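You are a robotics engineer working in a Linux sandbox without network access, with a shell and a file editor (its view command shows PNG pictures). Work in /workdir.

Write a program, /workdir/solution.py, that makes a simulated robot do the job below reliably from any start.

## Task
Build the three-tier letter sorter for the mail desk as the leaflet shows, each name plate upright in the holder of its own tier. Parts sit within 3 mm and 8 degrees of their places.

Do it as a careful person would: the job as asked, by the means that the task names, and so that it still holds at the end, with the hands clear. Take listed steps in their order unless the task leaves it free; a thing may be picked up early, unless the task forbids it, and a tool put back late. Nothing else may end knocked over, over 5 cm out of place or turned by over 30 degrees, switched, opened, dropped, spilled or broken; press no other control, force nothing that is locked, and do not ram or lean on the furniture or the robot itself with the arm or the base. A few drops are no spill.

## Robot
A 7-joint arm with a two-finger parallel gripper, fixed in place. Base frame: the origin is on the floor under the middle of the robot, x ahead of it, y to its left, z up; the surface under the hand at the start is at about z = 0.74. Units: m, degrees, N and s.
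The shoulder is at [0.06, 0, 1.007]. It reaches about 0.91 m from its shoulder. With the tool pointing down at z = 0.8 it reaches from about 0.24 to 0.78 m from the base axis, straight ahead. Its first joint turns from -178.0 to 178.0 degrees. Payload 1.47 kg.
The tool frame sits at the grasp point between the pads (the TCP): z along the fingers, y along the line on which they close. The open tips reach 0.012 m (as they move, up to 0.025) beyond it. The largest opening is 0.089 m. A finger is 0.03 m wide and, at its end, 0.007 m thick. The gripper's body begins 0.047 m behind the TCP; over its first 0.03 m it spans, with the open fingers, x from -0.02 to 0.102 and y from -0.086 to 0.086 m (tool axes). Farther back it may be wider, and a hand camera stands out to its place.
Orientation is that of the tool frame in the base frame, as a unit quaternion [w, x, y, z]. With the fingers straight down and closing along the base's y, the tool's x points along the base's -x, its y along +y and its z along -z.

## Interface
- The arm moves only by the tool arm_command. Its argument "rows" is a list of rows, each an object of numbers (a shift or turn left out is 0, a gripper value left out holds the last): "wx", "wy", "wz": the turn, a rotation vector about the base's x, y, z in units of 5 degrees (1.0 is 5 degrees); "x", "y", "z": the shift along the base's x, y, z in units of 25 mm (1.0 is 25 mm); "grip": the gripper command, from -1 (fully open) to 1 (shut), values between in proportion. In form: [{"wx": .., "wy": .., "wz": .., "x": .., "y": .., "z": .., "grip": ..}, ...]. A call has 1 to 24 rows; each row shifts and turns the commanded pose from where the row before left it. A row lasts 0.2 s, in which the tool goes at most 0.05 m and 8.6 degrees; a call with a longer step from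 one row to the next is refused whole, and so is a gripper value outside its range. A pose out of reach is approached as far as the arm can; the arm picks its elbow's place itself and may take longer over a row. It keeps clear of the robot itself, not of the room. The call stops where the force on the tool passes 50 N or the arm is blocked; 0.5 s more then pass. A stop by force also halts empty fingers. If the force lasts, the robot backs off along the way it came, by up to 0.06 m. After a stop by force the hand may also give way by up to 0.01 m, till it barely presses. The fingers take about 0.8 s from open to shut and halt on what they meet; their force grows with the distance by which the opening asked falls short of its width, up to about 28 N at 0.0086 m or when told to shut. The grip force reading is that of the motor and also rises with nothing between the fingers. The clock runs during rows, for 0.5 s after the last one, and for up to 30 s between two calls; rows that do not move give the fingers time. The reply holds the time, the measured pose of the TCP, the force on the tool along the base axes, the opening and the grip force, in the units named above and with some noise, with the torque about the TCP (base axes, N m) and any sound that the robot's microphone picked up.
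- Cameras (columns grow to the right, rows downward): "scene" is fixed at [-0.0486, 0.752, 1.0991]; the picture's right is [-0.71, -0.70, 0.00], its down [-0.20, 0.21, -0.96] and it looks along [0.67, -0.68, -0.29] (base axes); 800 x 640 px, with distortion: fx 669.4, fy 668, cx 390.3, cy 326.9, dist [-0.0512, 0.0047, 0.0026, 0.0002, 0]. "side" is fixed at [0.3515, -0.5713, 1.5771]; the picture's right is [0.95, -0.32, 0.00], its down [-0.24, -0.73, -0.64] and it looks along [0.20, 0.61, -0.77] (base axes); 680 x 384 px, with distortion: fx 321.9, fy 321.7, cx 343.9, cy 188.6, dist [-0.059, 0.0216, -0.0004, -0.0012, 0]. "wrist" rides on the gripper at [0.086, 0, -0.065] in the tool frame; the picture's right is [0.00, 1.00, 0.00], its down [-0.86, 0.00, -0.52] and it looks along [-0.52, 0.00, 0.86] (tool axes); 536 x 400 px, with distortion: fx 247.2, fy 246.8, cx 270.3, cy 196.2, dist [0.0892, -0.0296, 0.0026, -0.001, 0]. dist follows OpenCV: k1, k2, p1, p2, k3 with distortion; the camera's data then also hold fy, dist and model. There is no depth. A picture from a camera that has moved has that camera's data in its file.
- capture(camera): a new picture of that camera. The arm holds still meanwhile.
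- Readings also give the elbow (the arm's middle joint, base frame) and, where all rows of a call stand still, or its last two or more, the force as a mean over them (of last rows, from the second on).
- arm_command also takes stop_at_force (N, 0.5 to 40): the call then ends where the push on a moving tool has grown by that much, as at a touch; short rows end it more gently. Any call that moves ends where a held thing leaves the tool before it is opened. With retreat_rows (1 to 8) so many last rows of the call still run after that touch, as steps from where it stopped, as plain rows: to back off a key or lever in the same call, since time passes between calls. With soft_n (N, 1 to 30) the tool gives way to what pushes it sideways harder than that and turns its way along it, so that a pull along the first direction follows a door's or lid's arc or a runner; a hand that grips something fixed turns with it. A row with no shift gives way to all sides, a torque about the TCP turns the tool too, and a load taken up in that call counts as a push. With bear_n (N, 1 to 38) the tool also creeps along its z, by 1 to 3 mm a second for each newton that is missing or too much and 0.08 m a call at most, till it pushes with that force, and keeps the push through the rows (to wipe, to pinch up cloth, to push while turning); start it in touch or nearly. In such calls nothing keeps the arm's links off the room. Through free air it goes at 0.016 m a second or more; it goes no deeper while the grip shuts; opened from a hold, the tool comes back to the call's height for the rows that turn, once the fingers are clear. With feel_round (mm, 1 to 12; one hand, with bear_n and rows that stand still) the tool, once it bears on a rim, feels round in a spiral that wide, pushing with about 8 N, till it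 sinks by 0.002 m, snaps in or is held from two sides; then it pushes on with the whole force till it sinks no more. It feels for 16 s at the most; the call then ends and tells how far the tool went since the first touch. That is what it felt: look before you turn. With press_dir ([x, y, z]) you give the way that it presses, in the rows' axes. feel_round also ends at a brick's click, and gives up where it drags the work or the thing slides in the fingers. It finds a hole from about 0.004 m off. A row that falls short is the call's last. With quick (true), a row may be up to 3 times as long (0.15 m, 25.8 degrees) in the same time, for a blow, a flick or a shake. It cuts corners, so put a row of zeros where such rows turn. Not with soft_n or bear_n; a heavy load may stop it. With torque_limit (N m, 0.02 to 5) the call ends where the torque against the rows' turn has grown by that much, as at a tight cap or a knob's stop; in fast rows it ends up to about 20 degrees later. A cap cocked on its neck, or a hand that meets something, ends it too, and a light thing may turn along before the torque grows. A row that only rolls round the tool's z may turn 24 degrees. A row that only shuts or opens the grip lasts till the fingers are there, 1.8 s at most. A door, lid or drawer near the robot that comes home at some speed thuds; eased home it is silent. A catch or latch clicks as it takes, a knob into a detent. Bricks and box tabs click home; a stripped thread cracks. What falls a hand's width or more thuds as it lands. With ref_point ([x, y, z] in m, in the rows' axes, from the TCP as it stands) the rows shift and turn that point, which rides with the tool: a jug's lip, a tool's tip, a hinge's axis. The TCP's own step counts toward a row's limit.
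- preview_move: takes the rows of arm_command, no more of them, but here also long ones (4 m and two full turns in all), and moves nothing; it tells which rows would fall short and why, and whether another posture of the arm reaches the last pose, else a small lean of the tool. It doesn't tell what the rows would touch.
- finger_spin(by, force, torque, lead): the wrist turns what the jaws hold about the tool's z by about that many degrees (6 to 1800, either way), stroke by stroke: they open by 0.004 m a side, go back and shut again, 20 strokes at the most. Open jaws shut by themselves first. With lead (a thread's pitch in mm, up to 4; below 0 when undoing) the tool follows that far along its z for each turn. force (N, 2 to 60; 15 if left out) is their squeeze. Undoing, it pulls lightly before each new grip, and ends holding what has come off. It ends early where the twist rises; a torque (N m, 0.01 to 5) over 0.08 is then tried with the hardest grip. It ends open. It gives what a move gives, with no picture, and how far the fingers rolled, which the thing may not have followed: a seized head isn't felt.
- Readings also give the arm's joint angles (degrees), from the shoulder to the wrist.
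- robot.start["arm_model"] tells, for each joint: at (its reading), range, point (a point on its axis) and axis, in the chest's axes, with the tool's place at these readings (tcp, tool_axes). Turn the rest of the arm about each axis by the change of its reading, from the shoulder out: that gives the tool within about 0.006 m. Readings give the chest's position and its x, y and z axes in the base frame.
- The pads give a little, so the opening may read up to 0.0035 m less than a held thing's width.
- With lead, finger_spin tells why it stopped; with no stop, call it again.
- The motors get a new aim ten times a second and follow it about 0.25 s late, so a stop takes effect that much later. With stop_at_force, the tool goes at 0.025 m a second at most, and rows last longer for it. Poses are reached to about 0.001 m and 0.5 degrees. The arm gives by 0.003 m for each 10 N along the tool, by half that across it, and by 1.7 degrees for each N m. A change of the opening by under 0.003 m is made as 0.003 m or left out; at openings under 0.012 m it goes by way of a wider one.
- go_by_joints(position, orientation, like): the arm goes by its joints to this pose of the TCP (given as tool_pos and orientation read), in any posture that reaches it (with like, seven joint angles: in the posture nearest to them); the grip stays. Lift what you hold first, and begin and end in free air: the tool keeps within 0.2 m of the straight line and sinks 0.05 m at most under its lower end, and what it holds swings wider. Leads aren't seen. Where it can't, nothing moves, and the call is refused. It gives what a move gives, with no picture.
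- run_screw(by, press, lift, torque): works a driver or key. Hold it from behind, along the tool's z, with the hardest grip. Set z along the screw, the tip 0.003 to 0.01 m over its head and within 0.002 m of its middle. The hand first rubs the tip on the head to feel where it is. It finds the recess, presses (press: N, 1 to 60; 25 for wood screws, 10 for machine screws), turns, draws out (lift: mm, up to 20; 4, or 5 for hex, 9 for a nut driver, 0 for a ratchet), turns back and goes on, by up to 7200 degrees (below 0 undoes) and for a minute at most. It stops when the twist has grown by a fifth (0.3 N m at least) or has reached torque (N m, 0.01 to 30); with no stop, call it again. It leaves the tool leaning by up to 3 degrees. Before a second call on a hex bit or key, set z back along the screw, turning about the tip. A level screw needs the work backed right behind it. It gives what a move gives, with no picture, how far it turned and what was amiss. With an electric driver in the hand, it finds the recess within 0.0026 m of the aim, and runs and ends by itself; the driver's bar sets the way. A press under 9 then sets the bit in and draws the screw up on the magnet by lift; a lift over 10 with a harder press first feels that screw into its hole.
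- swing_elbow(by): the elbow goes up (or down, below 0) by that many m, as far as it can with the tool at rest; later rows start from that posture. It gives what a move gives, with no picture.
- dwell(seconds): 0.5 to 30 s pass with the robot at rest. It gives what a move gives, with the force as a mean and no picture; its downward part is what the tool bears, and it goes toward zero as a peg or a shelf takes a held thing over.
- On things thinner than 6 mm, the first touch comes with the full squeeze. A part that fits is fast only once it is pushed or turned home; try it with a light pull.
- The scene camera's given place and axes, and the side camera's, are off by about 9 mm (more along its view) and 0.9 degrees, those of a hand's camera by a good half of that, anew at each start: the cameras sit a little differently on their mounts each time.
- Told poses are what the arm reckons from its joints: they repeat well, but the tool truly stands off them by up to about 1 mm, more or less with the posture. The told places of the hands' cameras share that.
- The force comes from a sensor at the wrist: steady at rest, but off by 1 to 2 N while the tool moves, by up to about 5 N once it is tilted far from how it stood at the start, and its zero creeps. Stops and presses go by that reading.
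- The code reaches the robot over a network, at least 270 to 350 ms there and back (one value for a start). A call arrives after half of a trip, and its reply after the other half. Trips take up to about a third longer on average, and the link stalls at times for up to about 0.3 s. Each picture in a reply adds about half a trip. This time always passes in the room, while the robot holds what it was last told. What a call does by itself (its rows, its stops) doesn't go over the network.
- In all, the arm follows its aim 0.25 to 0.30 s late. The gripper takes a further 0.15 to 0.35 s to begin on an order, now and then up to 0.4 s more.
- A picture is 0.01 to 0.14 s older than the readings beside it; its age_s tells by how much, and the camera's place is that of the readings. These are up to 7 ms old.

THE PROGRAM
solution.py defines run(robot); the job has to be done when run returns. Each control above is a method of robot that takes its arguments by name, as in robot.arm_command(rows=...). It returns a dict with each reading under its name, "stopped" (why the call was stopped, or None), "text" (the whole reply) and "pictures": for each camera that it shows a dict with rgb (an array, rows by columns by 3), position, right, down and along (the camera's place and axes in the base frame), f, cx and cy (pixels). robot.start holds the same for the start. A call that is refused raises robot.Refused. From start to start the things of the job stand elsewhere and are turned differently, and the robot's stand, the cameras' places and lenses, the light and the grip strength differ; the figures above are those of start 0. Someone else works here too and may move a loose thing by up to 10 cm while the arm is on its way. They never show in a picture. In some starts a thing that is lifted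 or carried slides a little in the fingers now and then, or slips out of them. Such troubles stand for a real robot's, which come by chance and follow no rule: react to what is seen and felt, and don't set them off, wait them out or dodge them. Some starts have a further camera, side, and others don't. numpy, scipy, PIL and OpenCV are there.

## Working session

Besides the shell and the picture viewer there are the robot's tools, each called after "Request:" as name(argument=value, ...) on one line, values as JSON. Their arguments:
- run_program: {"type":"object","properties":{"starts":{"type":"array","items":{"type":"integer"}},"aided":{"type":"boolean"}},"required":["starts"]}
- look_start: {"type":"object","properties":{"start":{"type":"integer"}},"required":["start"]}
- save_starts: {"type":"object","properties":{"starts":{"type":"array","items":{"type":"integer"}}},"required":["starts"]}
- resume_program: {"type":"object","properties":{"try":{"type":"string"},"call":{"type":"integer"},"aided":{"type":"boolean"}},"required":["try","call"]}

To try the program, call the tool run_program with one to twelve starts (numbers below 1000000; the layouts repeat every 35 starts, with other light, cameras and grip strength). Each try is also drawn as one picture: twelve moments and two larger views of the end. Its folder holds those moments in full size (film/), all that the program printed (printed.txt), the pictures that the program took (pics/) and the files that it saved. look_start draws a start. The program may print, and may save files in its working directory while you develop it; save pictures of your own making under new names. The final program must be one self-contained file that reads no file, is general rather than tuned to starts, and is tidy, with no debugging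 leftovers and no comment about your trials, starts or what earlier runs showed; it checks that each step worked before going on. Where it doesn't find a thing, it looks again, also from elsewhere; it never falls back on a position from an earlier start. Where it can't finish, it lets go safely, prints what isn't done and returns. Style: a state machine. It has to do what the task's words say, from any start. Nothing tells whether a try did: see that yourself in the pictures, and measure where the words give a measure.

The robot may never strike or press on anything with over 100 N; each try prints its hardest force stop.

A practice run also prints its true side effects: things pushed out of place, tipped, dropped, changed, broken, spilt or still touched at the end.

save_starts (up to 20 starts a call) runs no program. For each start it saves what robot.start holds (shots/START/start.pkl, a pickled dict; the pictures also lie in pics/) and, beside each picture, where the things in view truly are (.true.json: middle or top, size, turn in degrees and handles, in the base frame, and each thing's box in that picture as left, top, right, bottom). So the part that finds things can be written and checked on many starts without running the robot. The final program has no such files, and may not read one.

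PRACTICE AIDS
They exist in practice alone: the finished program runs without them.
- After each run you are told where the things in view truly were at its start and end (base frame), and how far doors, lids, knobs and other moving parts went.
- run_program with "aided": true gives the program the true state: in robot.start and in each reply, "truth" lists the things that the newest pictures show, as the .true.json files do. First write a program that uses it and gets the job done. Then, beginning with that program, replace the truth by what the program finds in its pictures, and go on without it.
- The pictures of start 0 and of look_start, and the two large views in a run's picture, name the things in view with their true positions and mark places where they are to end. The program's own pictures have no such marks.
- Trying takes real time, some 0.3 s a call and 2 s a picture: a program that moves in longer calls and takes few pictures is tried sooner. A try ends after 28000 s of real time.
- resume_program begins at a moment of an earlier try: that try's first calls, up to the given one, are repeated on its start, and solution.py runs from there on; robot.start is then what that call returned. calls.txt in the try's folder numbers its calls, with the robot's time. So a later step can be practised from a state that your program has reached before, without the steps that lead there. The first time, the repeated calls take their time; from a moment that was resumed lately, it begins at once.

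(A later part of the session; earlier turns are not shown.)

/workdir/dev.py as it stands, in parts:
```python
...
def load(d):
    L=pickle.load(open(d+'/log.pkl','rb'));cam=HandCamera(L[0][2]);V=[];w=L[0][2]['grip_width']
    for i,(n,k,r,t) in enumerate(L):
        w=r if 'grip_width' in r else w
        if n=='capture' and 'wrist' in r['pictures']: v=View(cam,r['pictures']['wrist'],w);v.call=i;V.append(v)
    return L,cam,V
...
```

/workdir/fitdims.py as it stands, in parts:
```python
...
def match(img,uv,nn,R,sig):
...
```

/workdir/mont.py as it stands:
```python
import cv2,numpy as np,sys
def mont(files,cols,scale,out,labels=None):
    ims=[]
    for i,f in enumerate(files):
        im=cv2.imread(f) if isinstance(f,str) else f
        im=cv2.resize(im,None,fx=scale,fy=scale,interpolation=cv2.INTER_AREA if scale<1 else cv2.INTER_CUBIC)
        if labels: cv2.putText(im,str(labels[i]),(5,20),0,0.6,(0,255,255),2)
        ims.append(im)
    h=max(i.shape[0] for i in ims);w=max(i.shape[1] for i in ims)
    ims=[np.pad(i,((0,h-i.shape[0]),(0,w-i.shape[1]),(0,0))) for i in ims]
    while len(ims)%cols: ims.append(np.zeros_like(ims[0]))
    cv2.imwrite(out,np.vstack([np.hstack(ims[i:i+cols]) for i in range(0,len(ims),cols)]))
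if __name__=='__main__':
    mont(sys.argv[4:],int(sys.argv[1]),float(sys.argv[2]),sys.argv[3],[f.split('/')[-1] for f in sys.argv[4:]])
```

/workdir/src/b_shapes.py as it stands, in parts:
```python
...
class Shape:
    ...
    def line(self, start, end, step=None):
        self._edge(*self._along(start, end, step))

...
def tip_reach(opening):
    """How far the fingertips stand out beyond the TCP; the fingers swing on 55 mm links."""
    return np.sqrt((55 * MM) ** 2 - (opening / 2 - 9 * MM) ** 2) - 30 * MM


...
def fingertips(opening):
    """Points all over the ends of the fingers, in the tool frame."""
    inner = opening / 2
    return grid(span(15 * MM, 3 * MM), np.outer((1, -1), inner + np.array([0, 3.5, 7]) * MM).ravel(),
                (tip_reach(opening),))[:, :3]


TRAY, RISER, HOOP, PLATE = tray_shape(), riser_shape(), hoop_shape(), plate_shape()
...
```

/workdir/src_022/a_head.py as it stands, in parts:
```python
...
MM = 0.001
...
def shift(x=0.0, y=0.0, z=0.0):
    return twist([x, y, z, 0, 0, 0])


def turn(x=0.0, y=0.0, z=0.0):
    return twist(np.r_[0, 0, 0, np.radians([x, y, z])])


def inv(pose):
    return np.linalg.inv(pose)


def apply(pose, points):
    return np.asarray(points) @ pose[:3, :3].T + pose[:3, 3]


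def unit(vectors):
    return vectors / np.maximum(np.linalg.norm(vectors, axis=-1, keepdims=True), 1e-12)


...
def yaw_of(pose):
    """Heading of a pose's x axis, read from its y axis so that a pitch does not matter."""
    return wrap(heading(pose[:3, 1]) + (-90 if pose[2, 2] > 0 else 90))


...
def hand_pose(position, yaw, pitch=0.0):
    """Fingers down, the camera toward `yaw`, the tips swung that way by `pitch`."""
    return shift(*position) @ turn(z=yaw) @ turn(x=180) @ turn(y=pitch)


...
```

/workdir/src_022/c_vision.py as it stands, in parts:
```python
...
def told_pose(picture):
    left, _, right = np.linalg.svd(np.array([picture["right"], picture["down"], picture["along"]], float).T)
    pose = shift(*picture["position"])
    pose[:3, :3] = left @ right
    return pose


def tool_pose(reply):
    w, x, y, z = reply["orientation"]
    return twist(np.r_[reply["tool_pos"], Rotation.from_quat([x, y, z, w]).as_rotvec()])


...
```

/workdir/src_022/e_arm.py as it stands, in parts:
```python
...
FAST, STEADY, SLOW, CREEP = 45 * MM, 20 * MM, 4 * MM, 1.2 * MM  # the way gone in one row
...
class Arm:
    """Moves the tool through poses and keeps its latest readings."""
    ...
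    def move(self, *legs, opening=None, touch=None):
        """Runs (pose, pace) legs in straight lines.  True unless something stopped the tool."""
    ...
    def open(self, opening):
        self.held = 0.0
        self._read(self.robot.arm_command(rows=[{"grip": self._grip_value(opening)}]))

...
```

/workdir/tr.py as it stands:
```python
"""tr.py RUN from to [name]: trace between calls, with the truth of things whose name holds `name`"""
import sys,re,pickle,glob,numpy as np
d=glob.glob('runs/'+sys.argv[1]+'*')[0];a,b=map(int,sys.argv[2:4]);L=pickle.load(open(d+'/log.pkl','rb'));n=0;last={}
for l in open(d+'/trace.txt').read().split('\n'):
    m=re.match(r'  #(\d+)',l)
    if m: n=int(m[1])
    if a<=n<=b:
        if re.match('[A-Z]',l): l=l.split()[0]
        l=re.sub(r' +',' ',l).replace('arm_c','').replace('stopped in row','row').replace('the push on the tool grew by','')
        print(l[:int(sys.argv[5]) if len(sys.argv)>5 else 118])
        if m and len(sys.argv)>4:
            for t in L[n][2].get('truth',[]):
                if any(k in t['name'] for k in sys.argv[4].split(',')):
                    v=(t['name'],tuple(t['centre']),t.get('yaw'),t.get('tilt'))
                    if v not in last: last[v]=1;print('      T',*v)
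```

View /workdir/v/a.png

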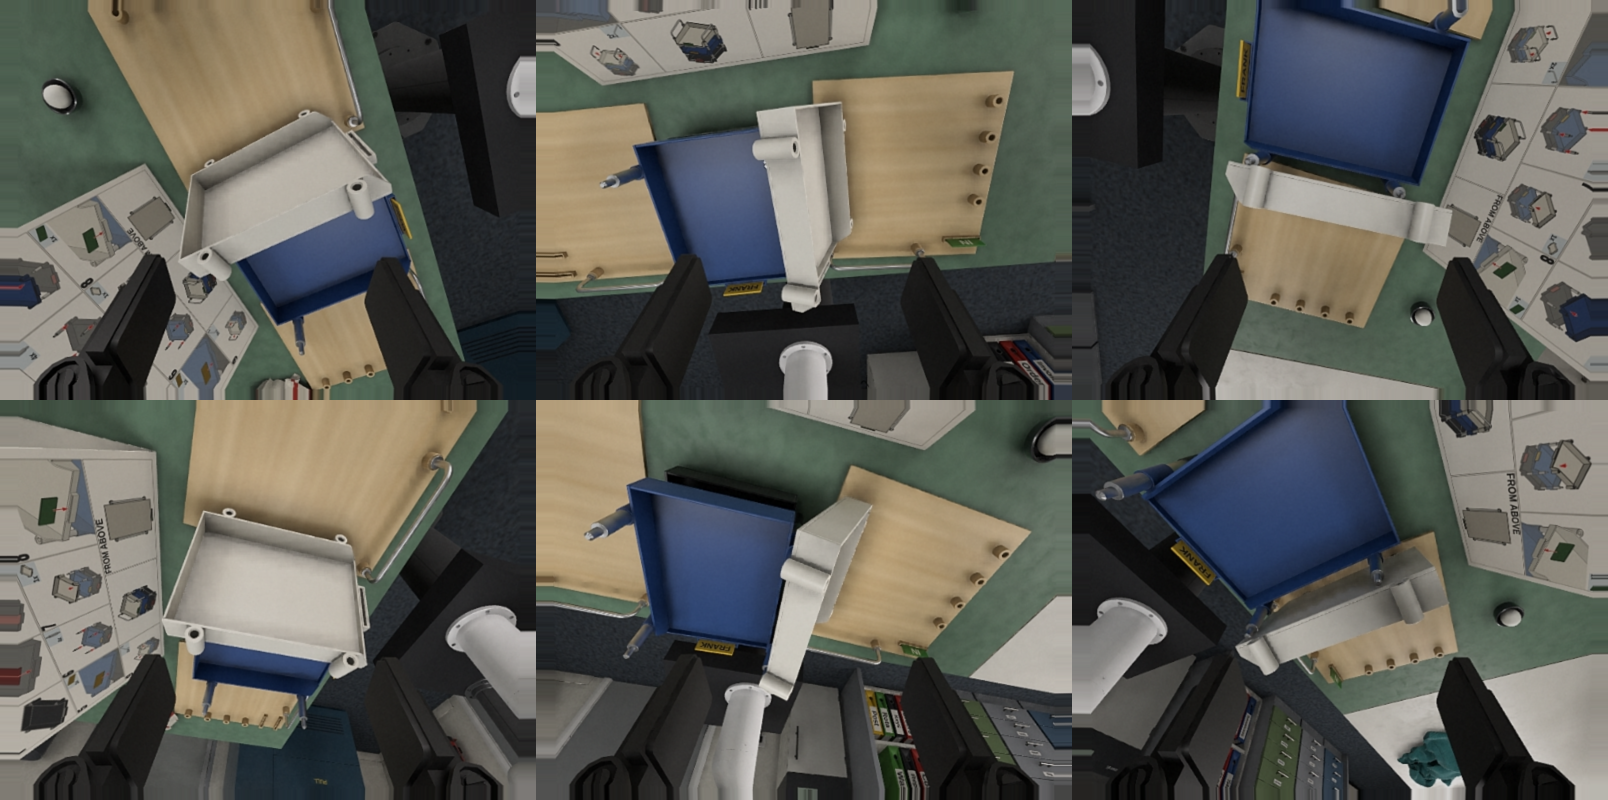

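```bash
cd /workdir && python tr.py 022_start99 356 360 "yellow" 150;python tr.py 022_start99 368 381 "yellow" 130 | grep -v "^ *T"; python tr.py 022_start99 440 444 "" 150 | grep -v "^ *T"; python tr.py 022_start99 454 458 "" 150 | grep -v "^ *T"; python tr.py 022_start99 207 212 "" 150 | grep -v "^ *T"
```

```text
 #356  18 t 1104.6 [576.8 -6.3 850.4] F [-1.2, -1.0, 0.3] w 72.1 j3 54.1 row 7: the force on the tool changed by as much as was aske
      T yellow name plate (0.585, -0.021, 0.826) 30.0 90
 #357  4 t 1106.2 [577.3 -7.8 852.6] F [-0.4, -1.0, 0.4] w 72.1 j3 53.4 
 #358  1 t 1108.4 [577.5 -7.2 853.8] F [0.2, 0.1, 2.6] w 0.0 j3 53.4 
      T yellow name plate (0.564, -0.038, 0.825) 31.0 90
 #359  1 t 1110.7 [577.1 -7.5 852.5] F [-0.6, -0.6, 0.3] w 72.4 j3 53.4 
      T yellow name plate (0.548, -0.048, 0.825) 32.0 90
 #360  4 t 1112.3 [577.3 -7.1 902.3] F [-0.7, -0.2, -1.4] w 72.4 j3 56.7 
!! the fingers did not get hold of the yellow plate
SEARCH
 #368 capture
 found ('[547.9 -47.9 825.9]', '[-0.5 0.9 -0. ]', -103)
INSPECT
 #369  24 t 1147.0 [538.3 -29.5 902. ] F [-0.8, 0.2, -1.0] w 72.1 j3 -42.9 
 #370  4 t 1148.6 [537.2 -30.2 898.3] F [-0.8, -0.2, -1.3] w 72.1 j3 -38.5 
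GRASP
 grip yellow plate ready True w 0.06 cost 0 13 lean 60 part [547.9 -47.9 825.9] [-0.5 0.9 -0. ]
 #371  24 t 1154.3 [536.5 -31.4 849.7] F [-1.1, 0.1, -1.4] w 72.1 j3 -37.5 
 #372  18 t 1157.2 [537. -31.3 846.3] F [-1.4, 0.0, -0.6] w 72.1 j3 -37.2 row 10: the force on the tool changed by as much as was 
 #373  3 t 1158.6 [537.3 -30.9 848.2] F [-1.1, -0.4, -1.2] w 72.1 j3 -37.2 
 #374  1 t 1160.8 [537.5 -30.9 848.1] F [-1.1, 0.0, -1.4] w 59.8 j3 -37.3 
 #375  4 t 1162.4 [537.2 -30.8 873. ] F [-1.0, -0.1, -1.3] w 59.8 j3 -37.5 
AIM
 #376  19 t 1167.1 [466.6 3.7 890.7] F [-1.8, 1.0, -0.1] w 59.8 j3 33.5 
 #377 capture
 measure_hold n=64 s=0.79 d [-0.2 0.4 0.1 0.1 -0.3 -0. ] at [444. 3.5 871.1] -90.3
 refit n=197 s=0.68 d [-7.2 1.2 -0.4 0.1 0. 1.2] at [562.9 5.3 820.2] 0.9
INSERT
 #378  2 t 1168.9 [460.7 3.8 883.1] F [-2.0, 1.0, -0.1] w 59.8 j3 37.5 
 #379  23 t 1174.4 [460.3 4.1 869.4] F [-2.1, 0.8, 0.1] w 59.8 j3 39.3 
 #380  17 t 1178.6 [460.4 3.1 864.7] F [-1.8, 0.8, -0.1] w 59.8 j3 39.3 
 #381  24 t 1182.2 [460.6 3.6 859.1] F [-2.1, 0.8, 0.8] w 59.8 j3 39.3 row 13: the force on the tool changed by as much as was ask
RELEASE
 #440 capture
 find_loose n=247 s=0.31 d [ 0.2 0.8 -0.2 1. -0.6 -0. ] at [477.1 99.5 880.2] 1.0
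 found ('[472.7 39.9 833.1]', '[-0.3 0.9 0.1]', -153)
INSPECT
 #441  11 t 1331.3 [479.2 23.3 902.2] F [-4.2, 2.7, -0.8] w 27.5 j3 -5.7 
GRASP
 grip riser ready True w 0.015 cost 0 15 lean 56 part [472.7 39.9 833.1] [-0.3 0.9 0.1]
 #442  24 t 1337.1 [478.5 23.5 855.7] F [-4.9, 3.4, 0.9] w 27.5 j3 -5.1 row 24: the force on the tool changed by as much as was ask
 #443  1 t 1338.2 [478.5 23.5 855.6] F [-4.7, 3.5, 0.9] w 27.5 j3 -5.1 
 #444  4 t 1339.8 [479.1 23.9 905.9] F [-4.4, 2.7, -0.8] w 27.5 j3 -5.0 
!! the fingers did not get hold of the riser
SEARCH
 #454  24 t 1377.4 [468.8 55.4 916.2] F [-0.4, 0.1, -0.6] w 26.9 j3 62.6 
 #455  7 t 1379.6 [469.4 55.8 903.1] F [-0.4, 0.1, -0.5] w 26.9 j3 90.9 
GRASP
 grip riser ready True w 0.015 cost 0 65 lean 50 part [472.8 39.9 832.5] [-0.3 0.9 0. ]
 #456  24 t 1385.3 [467.9 54.6 856.8] F [-1.0, -1.0, 2.4] w 26.9 j3 99.8 
 #457  18 t 1386.9 [467.8 54.5 856.4] F [-0.5, -0.3, 0.1] w 26.9 j3 99.8 row 4: the force on the tool changed by as much as was aske
 #458  1 t 1387.9 [467.2 54.5 857. ] F [0.1, -1.6, 1.1] w 26.9 j3 100.1 
 #207  24 t 645.8 [535.1 34.1 867.3] F [-0.7, -0.5, 0.1] w 84.0 j3 -9.1 
 #208  11 t 648.8 [545.3 61.2 808.5] F [-0.8, -0.4, -0.2] w 84.0 j3 -13.2 
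GRASP
 grip riser ready False w 0.07200000000000001 cost 128 172 lean 0 part [545. 70.8 748.3] [1. 0. 0.]
 #209  24 t 654.5 [545.3 59.8 761.5] F [-0.6, -0.3, 0.4] w 84.0 j3 -11.8 
 #210  18 t 657.3 [545.6 59.7 758.8] F [-0.6, -0.2, 1.2] w 84.0 j3 -11.7 row 10: the force on the tool changed by as much as was ask
 #211  1 t 658.3 [545.6 59.7 758.8] F [-0.8, -0.4, 1.2] w 84.0 j3 -11.7 
 #212  4 t 660.0 [545.3 60.1 808.4] F [-0.6, -0.4, 0.4] w 84.0 j3 -13.1 
!! the fingers did not get hold of the riser
SEARCH
```

```bash
cd /workdir && cat > t11.py <<'E'
from rp import *
import re
for d in sorted(glob.glob('runs/02[12]_*')):
    L=pickle.load(open(d+'/log.pkl','rb'));T=open(d+'/trace.txt').read().split('\n')
    for i,l in enumerate(T):
        if l.startswith('    grip') and abs(float(l.split('[')[-1].strip(' ]').split()[-1]))<.2:
            res=[x for x in T[i+1:i+9] if re.match('[A-Z!]',x)][0][:12]
            for x in T[i+1:i+4]:
                if 'row' in x and 'force' in x:
                    n=int(x.split()[0][1:]);r=L[n][2];P=tool_pose(r);z=apply(P,fingertips(r['grip_width']))[:,2].min()
                    print(d[5:],n,' '.join(l.split()[1:12]),'| low',round(z*1e3,1),'roll',round(np.degrees(P[2,1]),1),'j',np.round(r['joint angles']).astype(int),res);break
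E
python t11.py
```

```text
021_start99 142 riser ready True w 0.015 cost 0 7 lean 50 part | low 744.0 roll 0.6 j [-112  -75  110  102   28   82  111] AIM riser on
021_start99 190 yellow plate ready False w 0.03 cost 128 142 lean 0 | low 821.4 roll -0.4 j [-17   2  18 136  -2  41  84] !! the finge
021_start99 221 yellow plate ready True w 0.06 cost 0 1 lean 51 | low 824.6 roll 0.2 j [ -11   16   -2  127   76   50 -132] AIM yellow p
021_start99 311 riser ready True w 0.015 cost 0 2 lean 50 part | low 824.4 roll 0.5 j [-37  29  58 125 -86  72 134] AIM riser on
021_start99 379 riser ready True w 0.015 cost 0 1 lean 50 part | low 824.0 roll 0.4 j [-97 -45 107 133 -20  21  97] AIM riser on
021_start99 444 riser ready False w 0.07200000000000001 cost 157 215 lean 25 part | low 824.7 roll 0.0 j [ -4  13   1 130  40  20 -67] !! the finge
021_start99 456 riser ready True w 0.015 cost 0 2 lean 56 part | low 827.0 roll -0.1 j [-90 -66 104 133  18  21  75] !! the finge
021_start99 470 riser ready True w 0.015 cost 0 1 lean 49 part | low 824.1 roll 0.6 j [-92 -59 104 132  17  23  71] AIM riser on
022_start112 77 red plate ready True w 0.06 cost 0 28 lean 52 | low 744.0 roll -0.0 j [-116  -77  111   87   33  102  127] AIM red plat
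022_start99 210 riser ready False w 0.07200000000000001 cost 128 172 lean 0 part | low 744.7 roll -0.1 j [ 19  24 -12 124   9  32  91] !! the finge
022_start99 222 riser ready False w 0.07200000000000001 cost 128 309 lean 1 part | low 744.6 roll -1.5 j [ 27  24 -19 125  14  31  87] SET_DOWN ris
022_start99 242 riser ready True w 0.015 cost 0 18 lean 53 part | low 744.1 roll -0.1 j [  50   32  -45  134  166   31 -146] AIM riser on
022_start99 293 yellow plate ready False w 0.03 cost 146 169 lean 25 | low 828.9 roll 0.6 j [ 12   4   6 133 -31  55 -51] !! the finge
022_start99 305 yellow plate ready False w 0.03 cost 146 167 lean 25 | low 829.1 roll -0.6 j [-20   5  38 133 -33  56 130] !! the finge
022_start99 318 yellow plate ready False w 0.03 cost 146 181 lean 25 | low 822.6 roll 2.5 j [  37    0  -39  140   36   45 -120] SET_DOWN yel
022_start99 336 yellow plate ready False w 0.03 cost 108 112 lean 1 | low 824.6 roll -1.0 j [  3   6   3 131  -1  42  84] SET_DOWN yel
022_start99 356 yellow plate ready True w 0.06 cost 0 1 lean 52 | low 827.1 roll 0.5 j [-34  27  54 126 -87  70 135] !! the finge
022_start99 372 yellow plate ready True w 0.06 cost 0 13 lean 60 | low 824.1 roll -0.4 j [ 61  48 -37 117 121 -41 -36] AIM yellow p
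022_start99 442 riser ready True w 0.015 cost 0 15 lean 56 part | low 829.0 roll -0.7 j [ -14   25   -5  113   42   86 -148] !! the finge
022_start99 457 riser ready True w 0.015 cost 0 65 lean 50 part | low 828.8 roll -0.1 j [-73 -38 100 139 -16  43 111] !! the finge
022_start99 471 riser ready False w 0.015 cost 104 122 lean 1 part | low 824.9 roll 0.4 j [ 12   0  -7 137   2  43  75] SET_DOWN ris
022_start99 490 riser ready True w 0.015 cost 0 2 lean 54 part | low 824.7 roll 0.4 j [-20  39  49 106 -71  95 146] AIM riser on
```

```bash
cd /workdir && cat > solution.py <<'E'
import cv2
def run(robot):
    for c in ('wrist','scene','side'):
        try: cv2.imwrite('x_'+c+'.png',robot.capture(camera=c)['pictures'][c]['rgb'][...,::-1])
        except Exception as e: print(e)
E
```

```text
(no output)
```

Request:
resume_program(try="022_start99", call=356)

```text
start 99: the program ran to its end; ended at 1106 s after 3 calls; force stops 0; side effects: sorter mid is still touched; picture: runs/023_start99/film.png
truly, at the start (base frame, m): black letter tier middle [0.564, 0.005, 0.76], turned -90.0 degrees; blue letter tier middle [0.577, 0.264, 0.768], turned -90.0 degrees; tier riser middle [0.505, 0.438, 0.786], turned -90.0 degrees; tier riser middle [0.56, 0.438, 0.786], turned -90.0 degrees; tier riser middle [0.615, 0.438, 0.786], turned -90.0 degrees; tier riser middle [0.67, 0.438, 0.786], turned -90.0 degrees; carrying hoop middle [0.408, 0.26, 0.781], turned 0.0 degrees; red name plate middle [0.408, 0.428, 0.763], turned -90.0 degrees; yellow name plate middle [0.453, 0.428, 0.763], turned -90.0 degrees; white letter tier middle [0.577, -0.224, 0.768], turned -90.0 degrees; tier riser middle [0.505, -0.398, 0.786], turned -90.0 degrees;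 tier riser middle [0.56, -0.398, 0.786], turned -90.0 degrees; tier riser middle [0.615, -0.398, 0.786], turned -90.0 degrees; tier riser middle [0.67, -0.398, 0.786], turned -90.0 degrees; carrying hoop middle [0.408, -0.22, 0.781], turned 0.0 degrees; green name plate middle [0.425, -0.388, 0.763], turned -90.0 degrees
truly, at the end (base frame, m): black letter tier middle [0.557, 0.005, 0.76], turned -89.0 degrees; blue letter tier middle [0.557, 0.006, 0.84], turned -89.0 degrees; tier riser middle [0.646, 0.101, 0.8], turned -90.0 degrees; tier riser middle [0.649, -0.087, 0.8], turned -147.0 degrees; tier riser middle [0.479, -0.09, 0.8], turned 49.0 degrees; tier riser middle [0.475, 0.098, 0.8], turned -148.0 degrees; carrying hoop middle [0.408, 0.26, 0.781], turned 0.0 degrees; red name plate middle [0.437, 0.003, 0.759], turned -89.0 degrees; yellow name plate middle [0.585, -0.021, 0.826], turned 30.0 degrees; white letter tier middle [0.577, -0.224, 0.768], turned -90.0 degrees; tier riser middle [0.522, -0.034, 0.752], turned -30.0 degrees; tier riser middle [0.56, -0.398, 0.786], turned -90.0 degrees; tier riser middle [0.615, -0.398, 0.786], turned -90.0 degrees; tier riser middle [0.67, -0.398, 0.786], turned -90.0 degrees; carrying hoop middle [0.408, -0.22, 0.781], turned 0.0 degrees; green name plate middle [0.425, -0.388, 0.763], turned -90.0 degrees
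```

```bash
cd /workdir && rm -f v/a.png; python - <<'E'
import cv2,numpy as np
d='runs/023_start99/'
a=cv2.imread(d+'x_wrist.png');b=cv2.imread(d+'x_scene.png');print(a.shape,b.shape)
b=cv2.resize(b[120:420,300:700],None,fx=2,fy=2,interpolation=cv2.INTER_CUBIC);a=cv2.resize(a,None,fx=600/a.shape[0],fy=600/a.shape[0],interpolation=cv2.INTER_CUBIC)
cv2.imwrite('v/a.png',np.hstack([a,b]))
E
```

```text
(400, 536, 3) (640, 800, 3)
```

View /workdir/v/a.png

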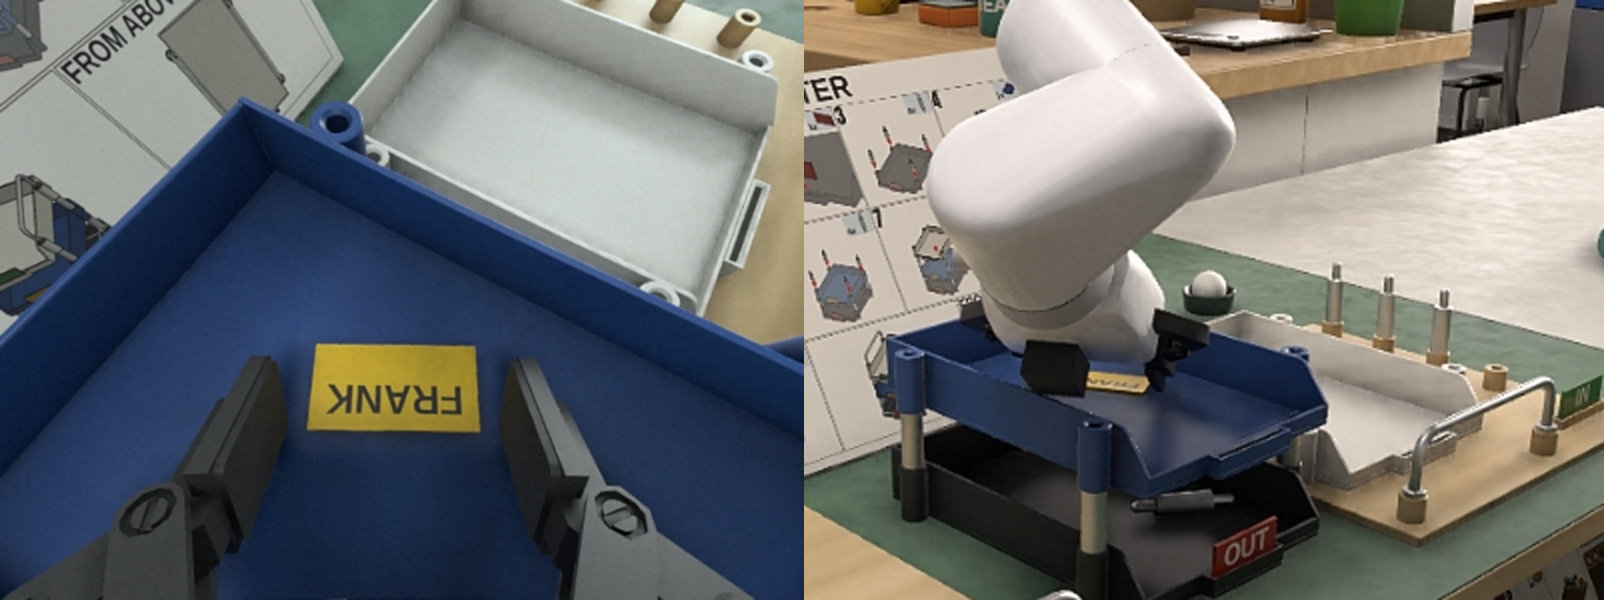

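```bash
cd /workdir && rm -f v/a.png; cat > t12.py <<'E'
from rp import *
L=pickle.load(open('runs/022_start99/log.pkl','rb'));s=L[0][2]['pictures']['scene'];r=L[356][2];P=tool_pose(r)
print(s.keys(),L[0][2]['pictures'].keys())
C=told_pose(s);K=np.array([[s['f'],0,s['cx']],[0,s['fy'],s['cy']],[0,0,1]])
def pr(p): return cv2.projectPoints(apply(inv(C),p),np.zeros(3),np.zeros(3),K,np.array(s['dist']))[0][:,0]
b=cv2.imread('runs/023_start99/x_scene.png');k=5;x0,y0=370,200
b=cv2.resize(b[y0:y0+180,x0:x0+260],None,fx=k,fy=k,interpolation=cv2.INTER_CUBIC)
T=shift(.557,.006,.82)@turn(z=1)
for p in pr(apply(T,TRAY.points[TRAY.points[:,2]>.038])): cv2.circle(b,tuple(np.int32((p-(x0,y0))*k+2)),2,(0,255,0),-1)
tip,inner=tip_reach(.072)/MM,36
for side in (1,-1):
  for lo,hi in (((-16,side*(inner-.5),tip+.8),(16,side*(inner+8),tip-22)),((-19,side*(inner+3),tip-50),(19,side*(inner+42),tip-75)),((-24,-55,-47),(24,55,-110))):
    c=np.array(list(itertools.product(*zip(lo,hi))))*MM;q=np.int32((pr(apply(P,c))-(x0,y0))*k+2)
    for i in range(8):
        for j in range(i):
            if bin(i^j).count('1')==1: cv2.line(b,tuple(q[i]),tuple(q[j]),(0,0,255),1)
cv2.imwrite('v/a.png',b)
E
python t12.py
```

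```text
dict_keys(['position', 'right', 'down', 'along', 'f', 'cx', 'cy', 'fy', 'dist', 'model', 'age_s', 'rgb']) dict_keys(['scene', 'wrist', 'side'])
```

View /workdir/v/a.png

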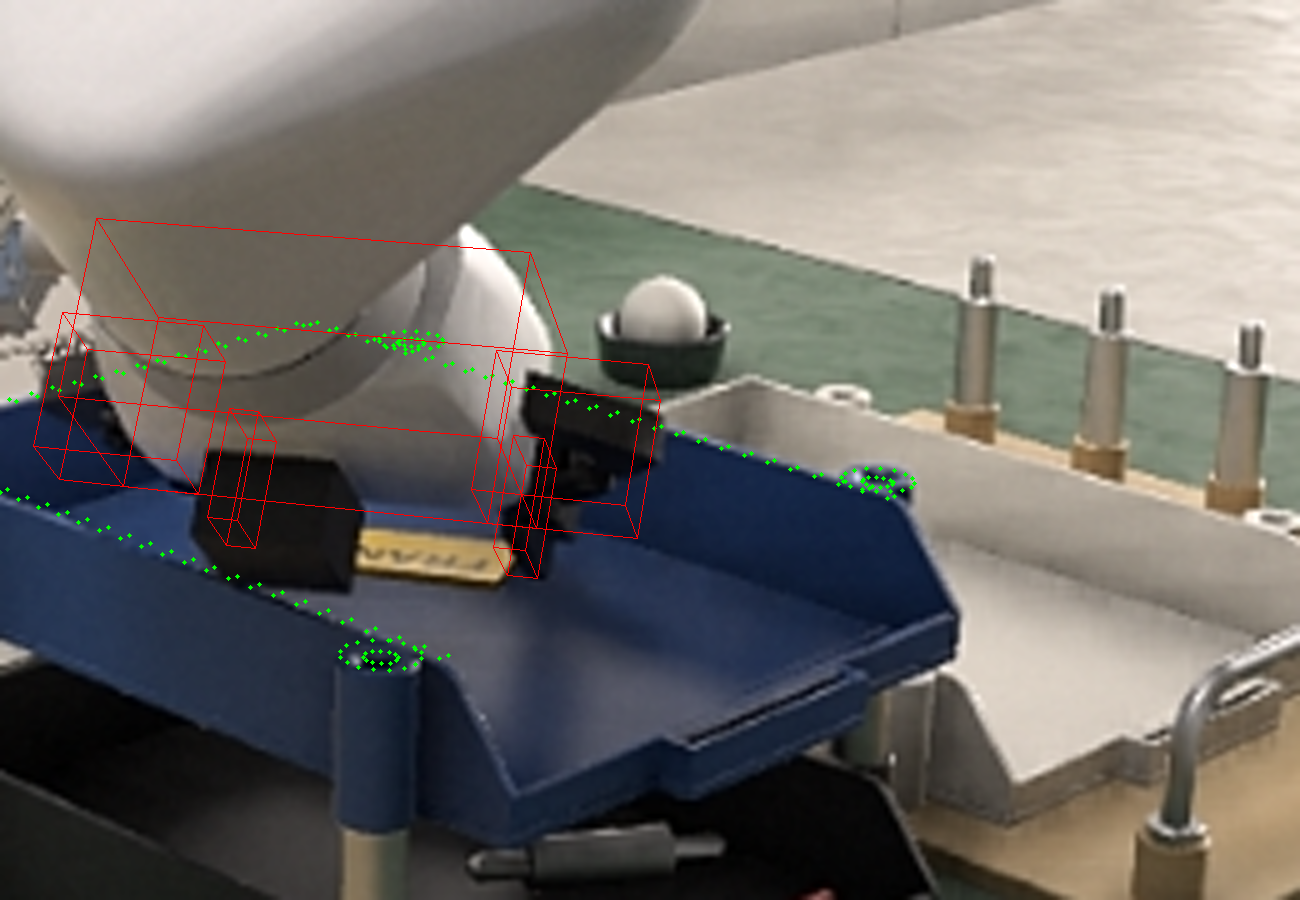

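```bash
cd /workdir && cat src/*.py > solution.py && cat >> solution.py <<'E'

def run(robot):
    import pickle
    arm=Arm(robot);out=[]
    for yaw in (45,135,-45):
        arm.move((hand_pose((0.27,0.42,0.92),(yaw+yaw_of(arm.pose))/2),FAST),(hand_pose((0.27,0.42,0.92),yaw),FAST),opening=0.072)
        out.append((arm.reply,robot.capture(camera='scene')['pictures']['scene']))
    pickle.dump(out,open('hand.pkl','wb'))
E
```

```text
(no output)
```

Request:
run_program(starts=[99], aided=true)

```text
start 99: the program ran to its end; ended at 17 s after 7 calls; force stops 0; side effects: none; picture: runs/024_start99/film.png
truly, at the start (base frame, m): black letter tier middle [0.564, 0.005, 0.76], turned -90.0 degrees; blue letter tier middle [0.577, 0.264, 0.768], turned -90.0 degrees; tier riser middle [0.505, 0.438, 0.786], turned -90.0 degrees; tier riser middle [0.56, 0.438, 0.786], turned -90.0 degrees; tier riser middle [0.615, 0.438, 0.786], turned -90.0 degrees; tier riser middle [0.67, 0.438, 0.786], turned -90.0 degrees; carrying hoop middle [0.408, 0.26, 0.781], turned 0.0 degrees; red name plate middle [0.408, 0.428, 0.763], turned -90.0 degrees; yellow name plate middle [0.453, 0.428, 0.763], turned -90.0 degrees; white letter tier middle [0.577, -0.224, 0.768], turned -90.0 degrees; tier riser middle [0.505, -0.398, 0.786], turned -90.0 degrees; tier riser middle [0.56, -0.398, 0.786], turned -90.0 degrees; tier riser middle [0.615, -0.398, 0.786], turned -90.0 degrees; tier riser middle [0.67, -0.398, 0.786], turned -90.0 degrees; carrying hoop middle [0.408, -0.22, 0.781], turned 0.0 degrees; green name plate middle [0.425, -0.388, 0.763], turned -90.0 degrees
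truly, at the end (base frame, m): black letter tier middle [0.564, 0.005, 0.76], turned -90.0 degrees; blue letter tier middle [0.577, 0.264, 0.768], turned -90.0 degrees; tier riser middle [0.505, 0.438, 0.786], turned -90.0 degrees; tier riser middle [0.56, 0.438, 0.786], turned -90.0 degrees; tier riser middle [0.615, 0.438, 0.786], turned -90.0 degrees; tier riser middle [0.67, 0.438, 0.786], turned -90.0 degrees; carrying hoop middle [0.408, 0.26, 0.781], turned 0.0 degrees; red name plate middle [0.408, 0.428, 0.763], turned -90.0 degrees; yellow name plate middle [0.453, 0.428, 0.763], turned -90.0 degrees; white letter tier middle [0.577, -0.224, 0.768], turned -90.0 degrees; tier riser middle [0.505, -0.398, 0.786], turned -90.0 degrees; tier riser middle [0.56, -0.398, 0.786], turned -90.0 degrees; tier riser middle [0.615, -0.398, 0.786], turned -90.0 degrees; tier riser middle [0.67, -0.398, 0.786], turned -90.0 degrees; carrying hoop middle [0.408, -0.22, 0.781], turned 0.0 degrees; green name plate middle [0.425, -0.388, 0.763], turned -90.0 degrees
```

```bash
cd /workdir && rm -f v/a.png; cat > t12.py <<'E'
from rp import *
ims=[]
for r,s in pickle.load(open('runs/024_start99/hand.pkl','rb')):
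    P=tool_pose(r);C=told_pose(s);K=np.array([[s['f'],0,s['cx']],[0,s['fy'],s['cy']],[0,0,1]])
    def pr(p): return cv2.projectPoints(apply(inv(C),apply(P,np.array(p)*MM)),np.zeros(3),np.zeros(3),K,np.array(s['dist']))[0][:,0]
    c=pr([[0,0,-100]])[0].astype(int);x0,y0=c[0]-190,max(0,c[1]-220);k=1.4
    b=cv2.resize(s['rgb'][y0:y0+430,x0:x0+380,::-1],None,fx=k,fy=k,interpolation=cv2.INTER_CUBIC)
    ax=0 if abs(P[:3,0]@C[:3,0])>.7 else 1;print(ax,(P[:3,:3].T@unit(P[:3,3]-C[:3,3])).round(2))
    for a in range(-120,121,20):
        for z in range(-240,21,20):
            p=[0,0,z];p[ax]=a;q=np.int32((pr([p])[0]-(x0,y0))*k);cv2.circle(b,tuple(q),2,(0,0,255) if a%100 and z%100 else (0,255,0),-1)
    ims.append(b)
mont(ims,3,1,'v/a.png')
E
python t12.py
```

```text
0 [0.16 0.84 0.51]
1 [-0.85  0.16  0.51]
1 [ 0.84 -0.17  0.51]
```

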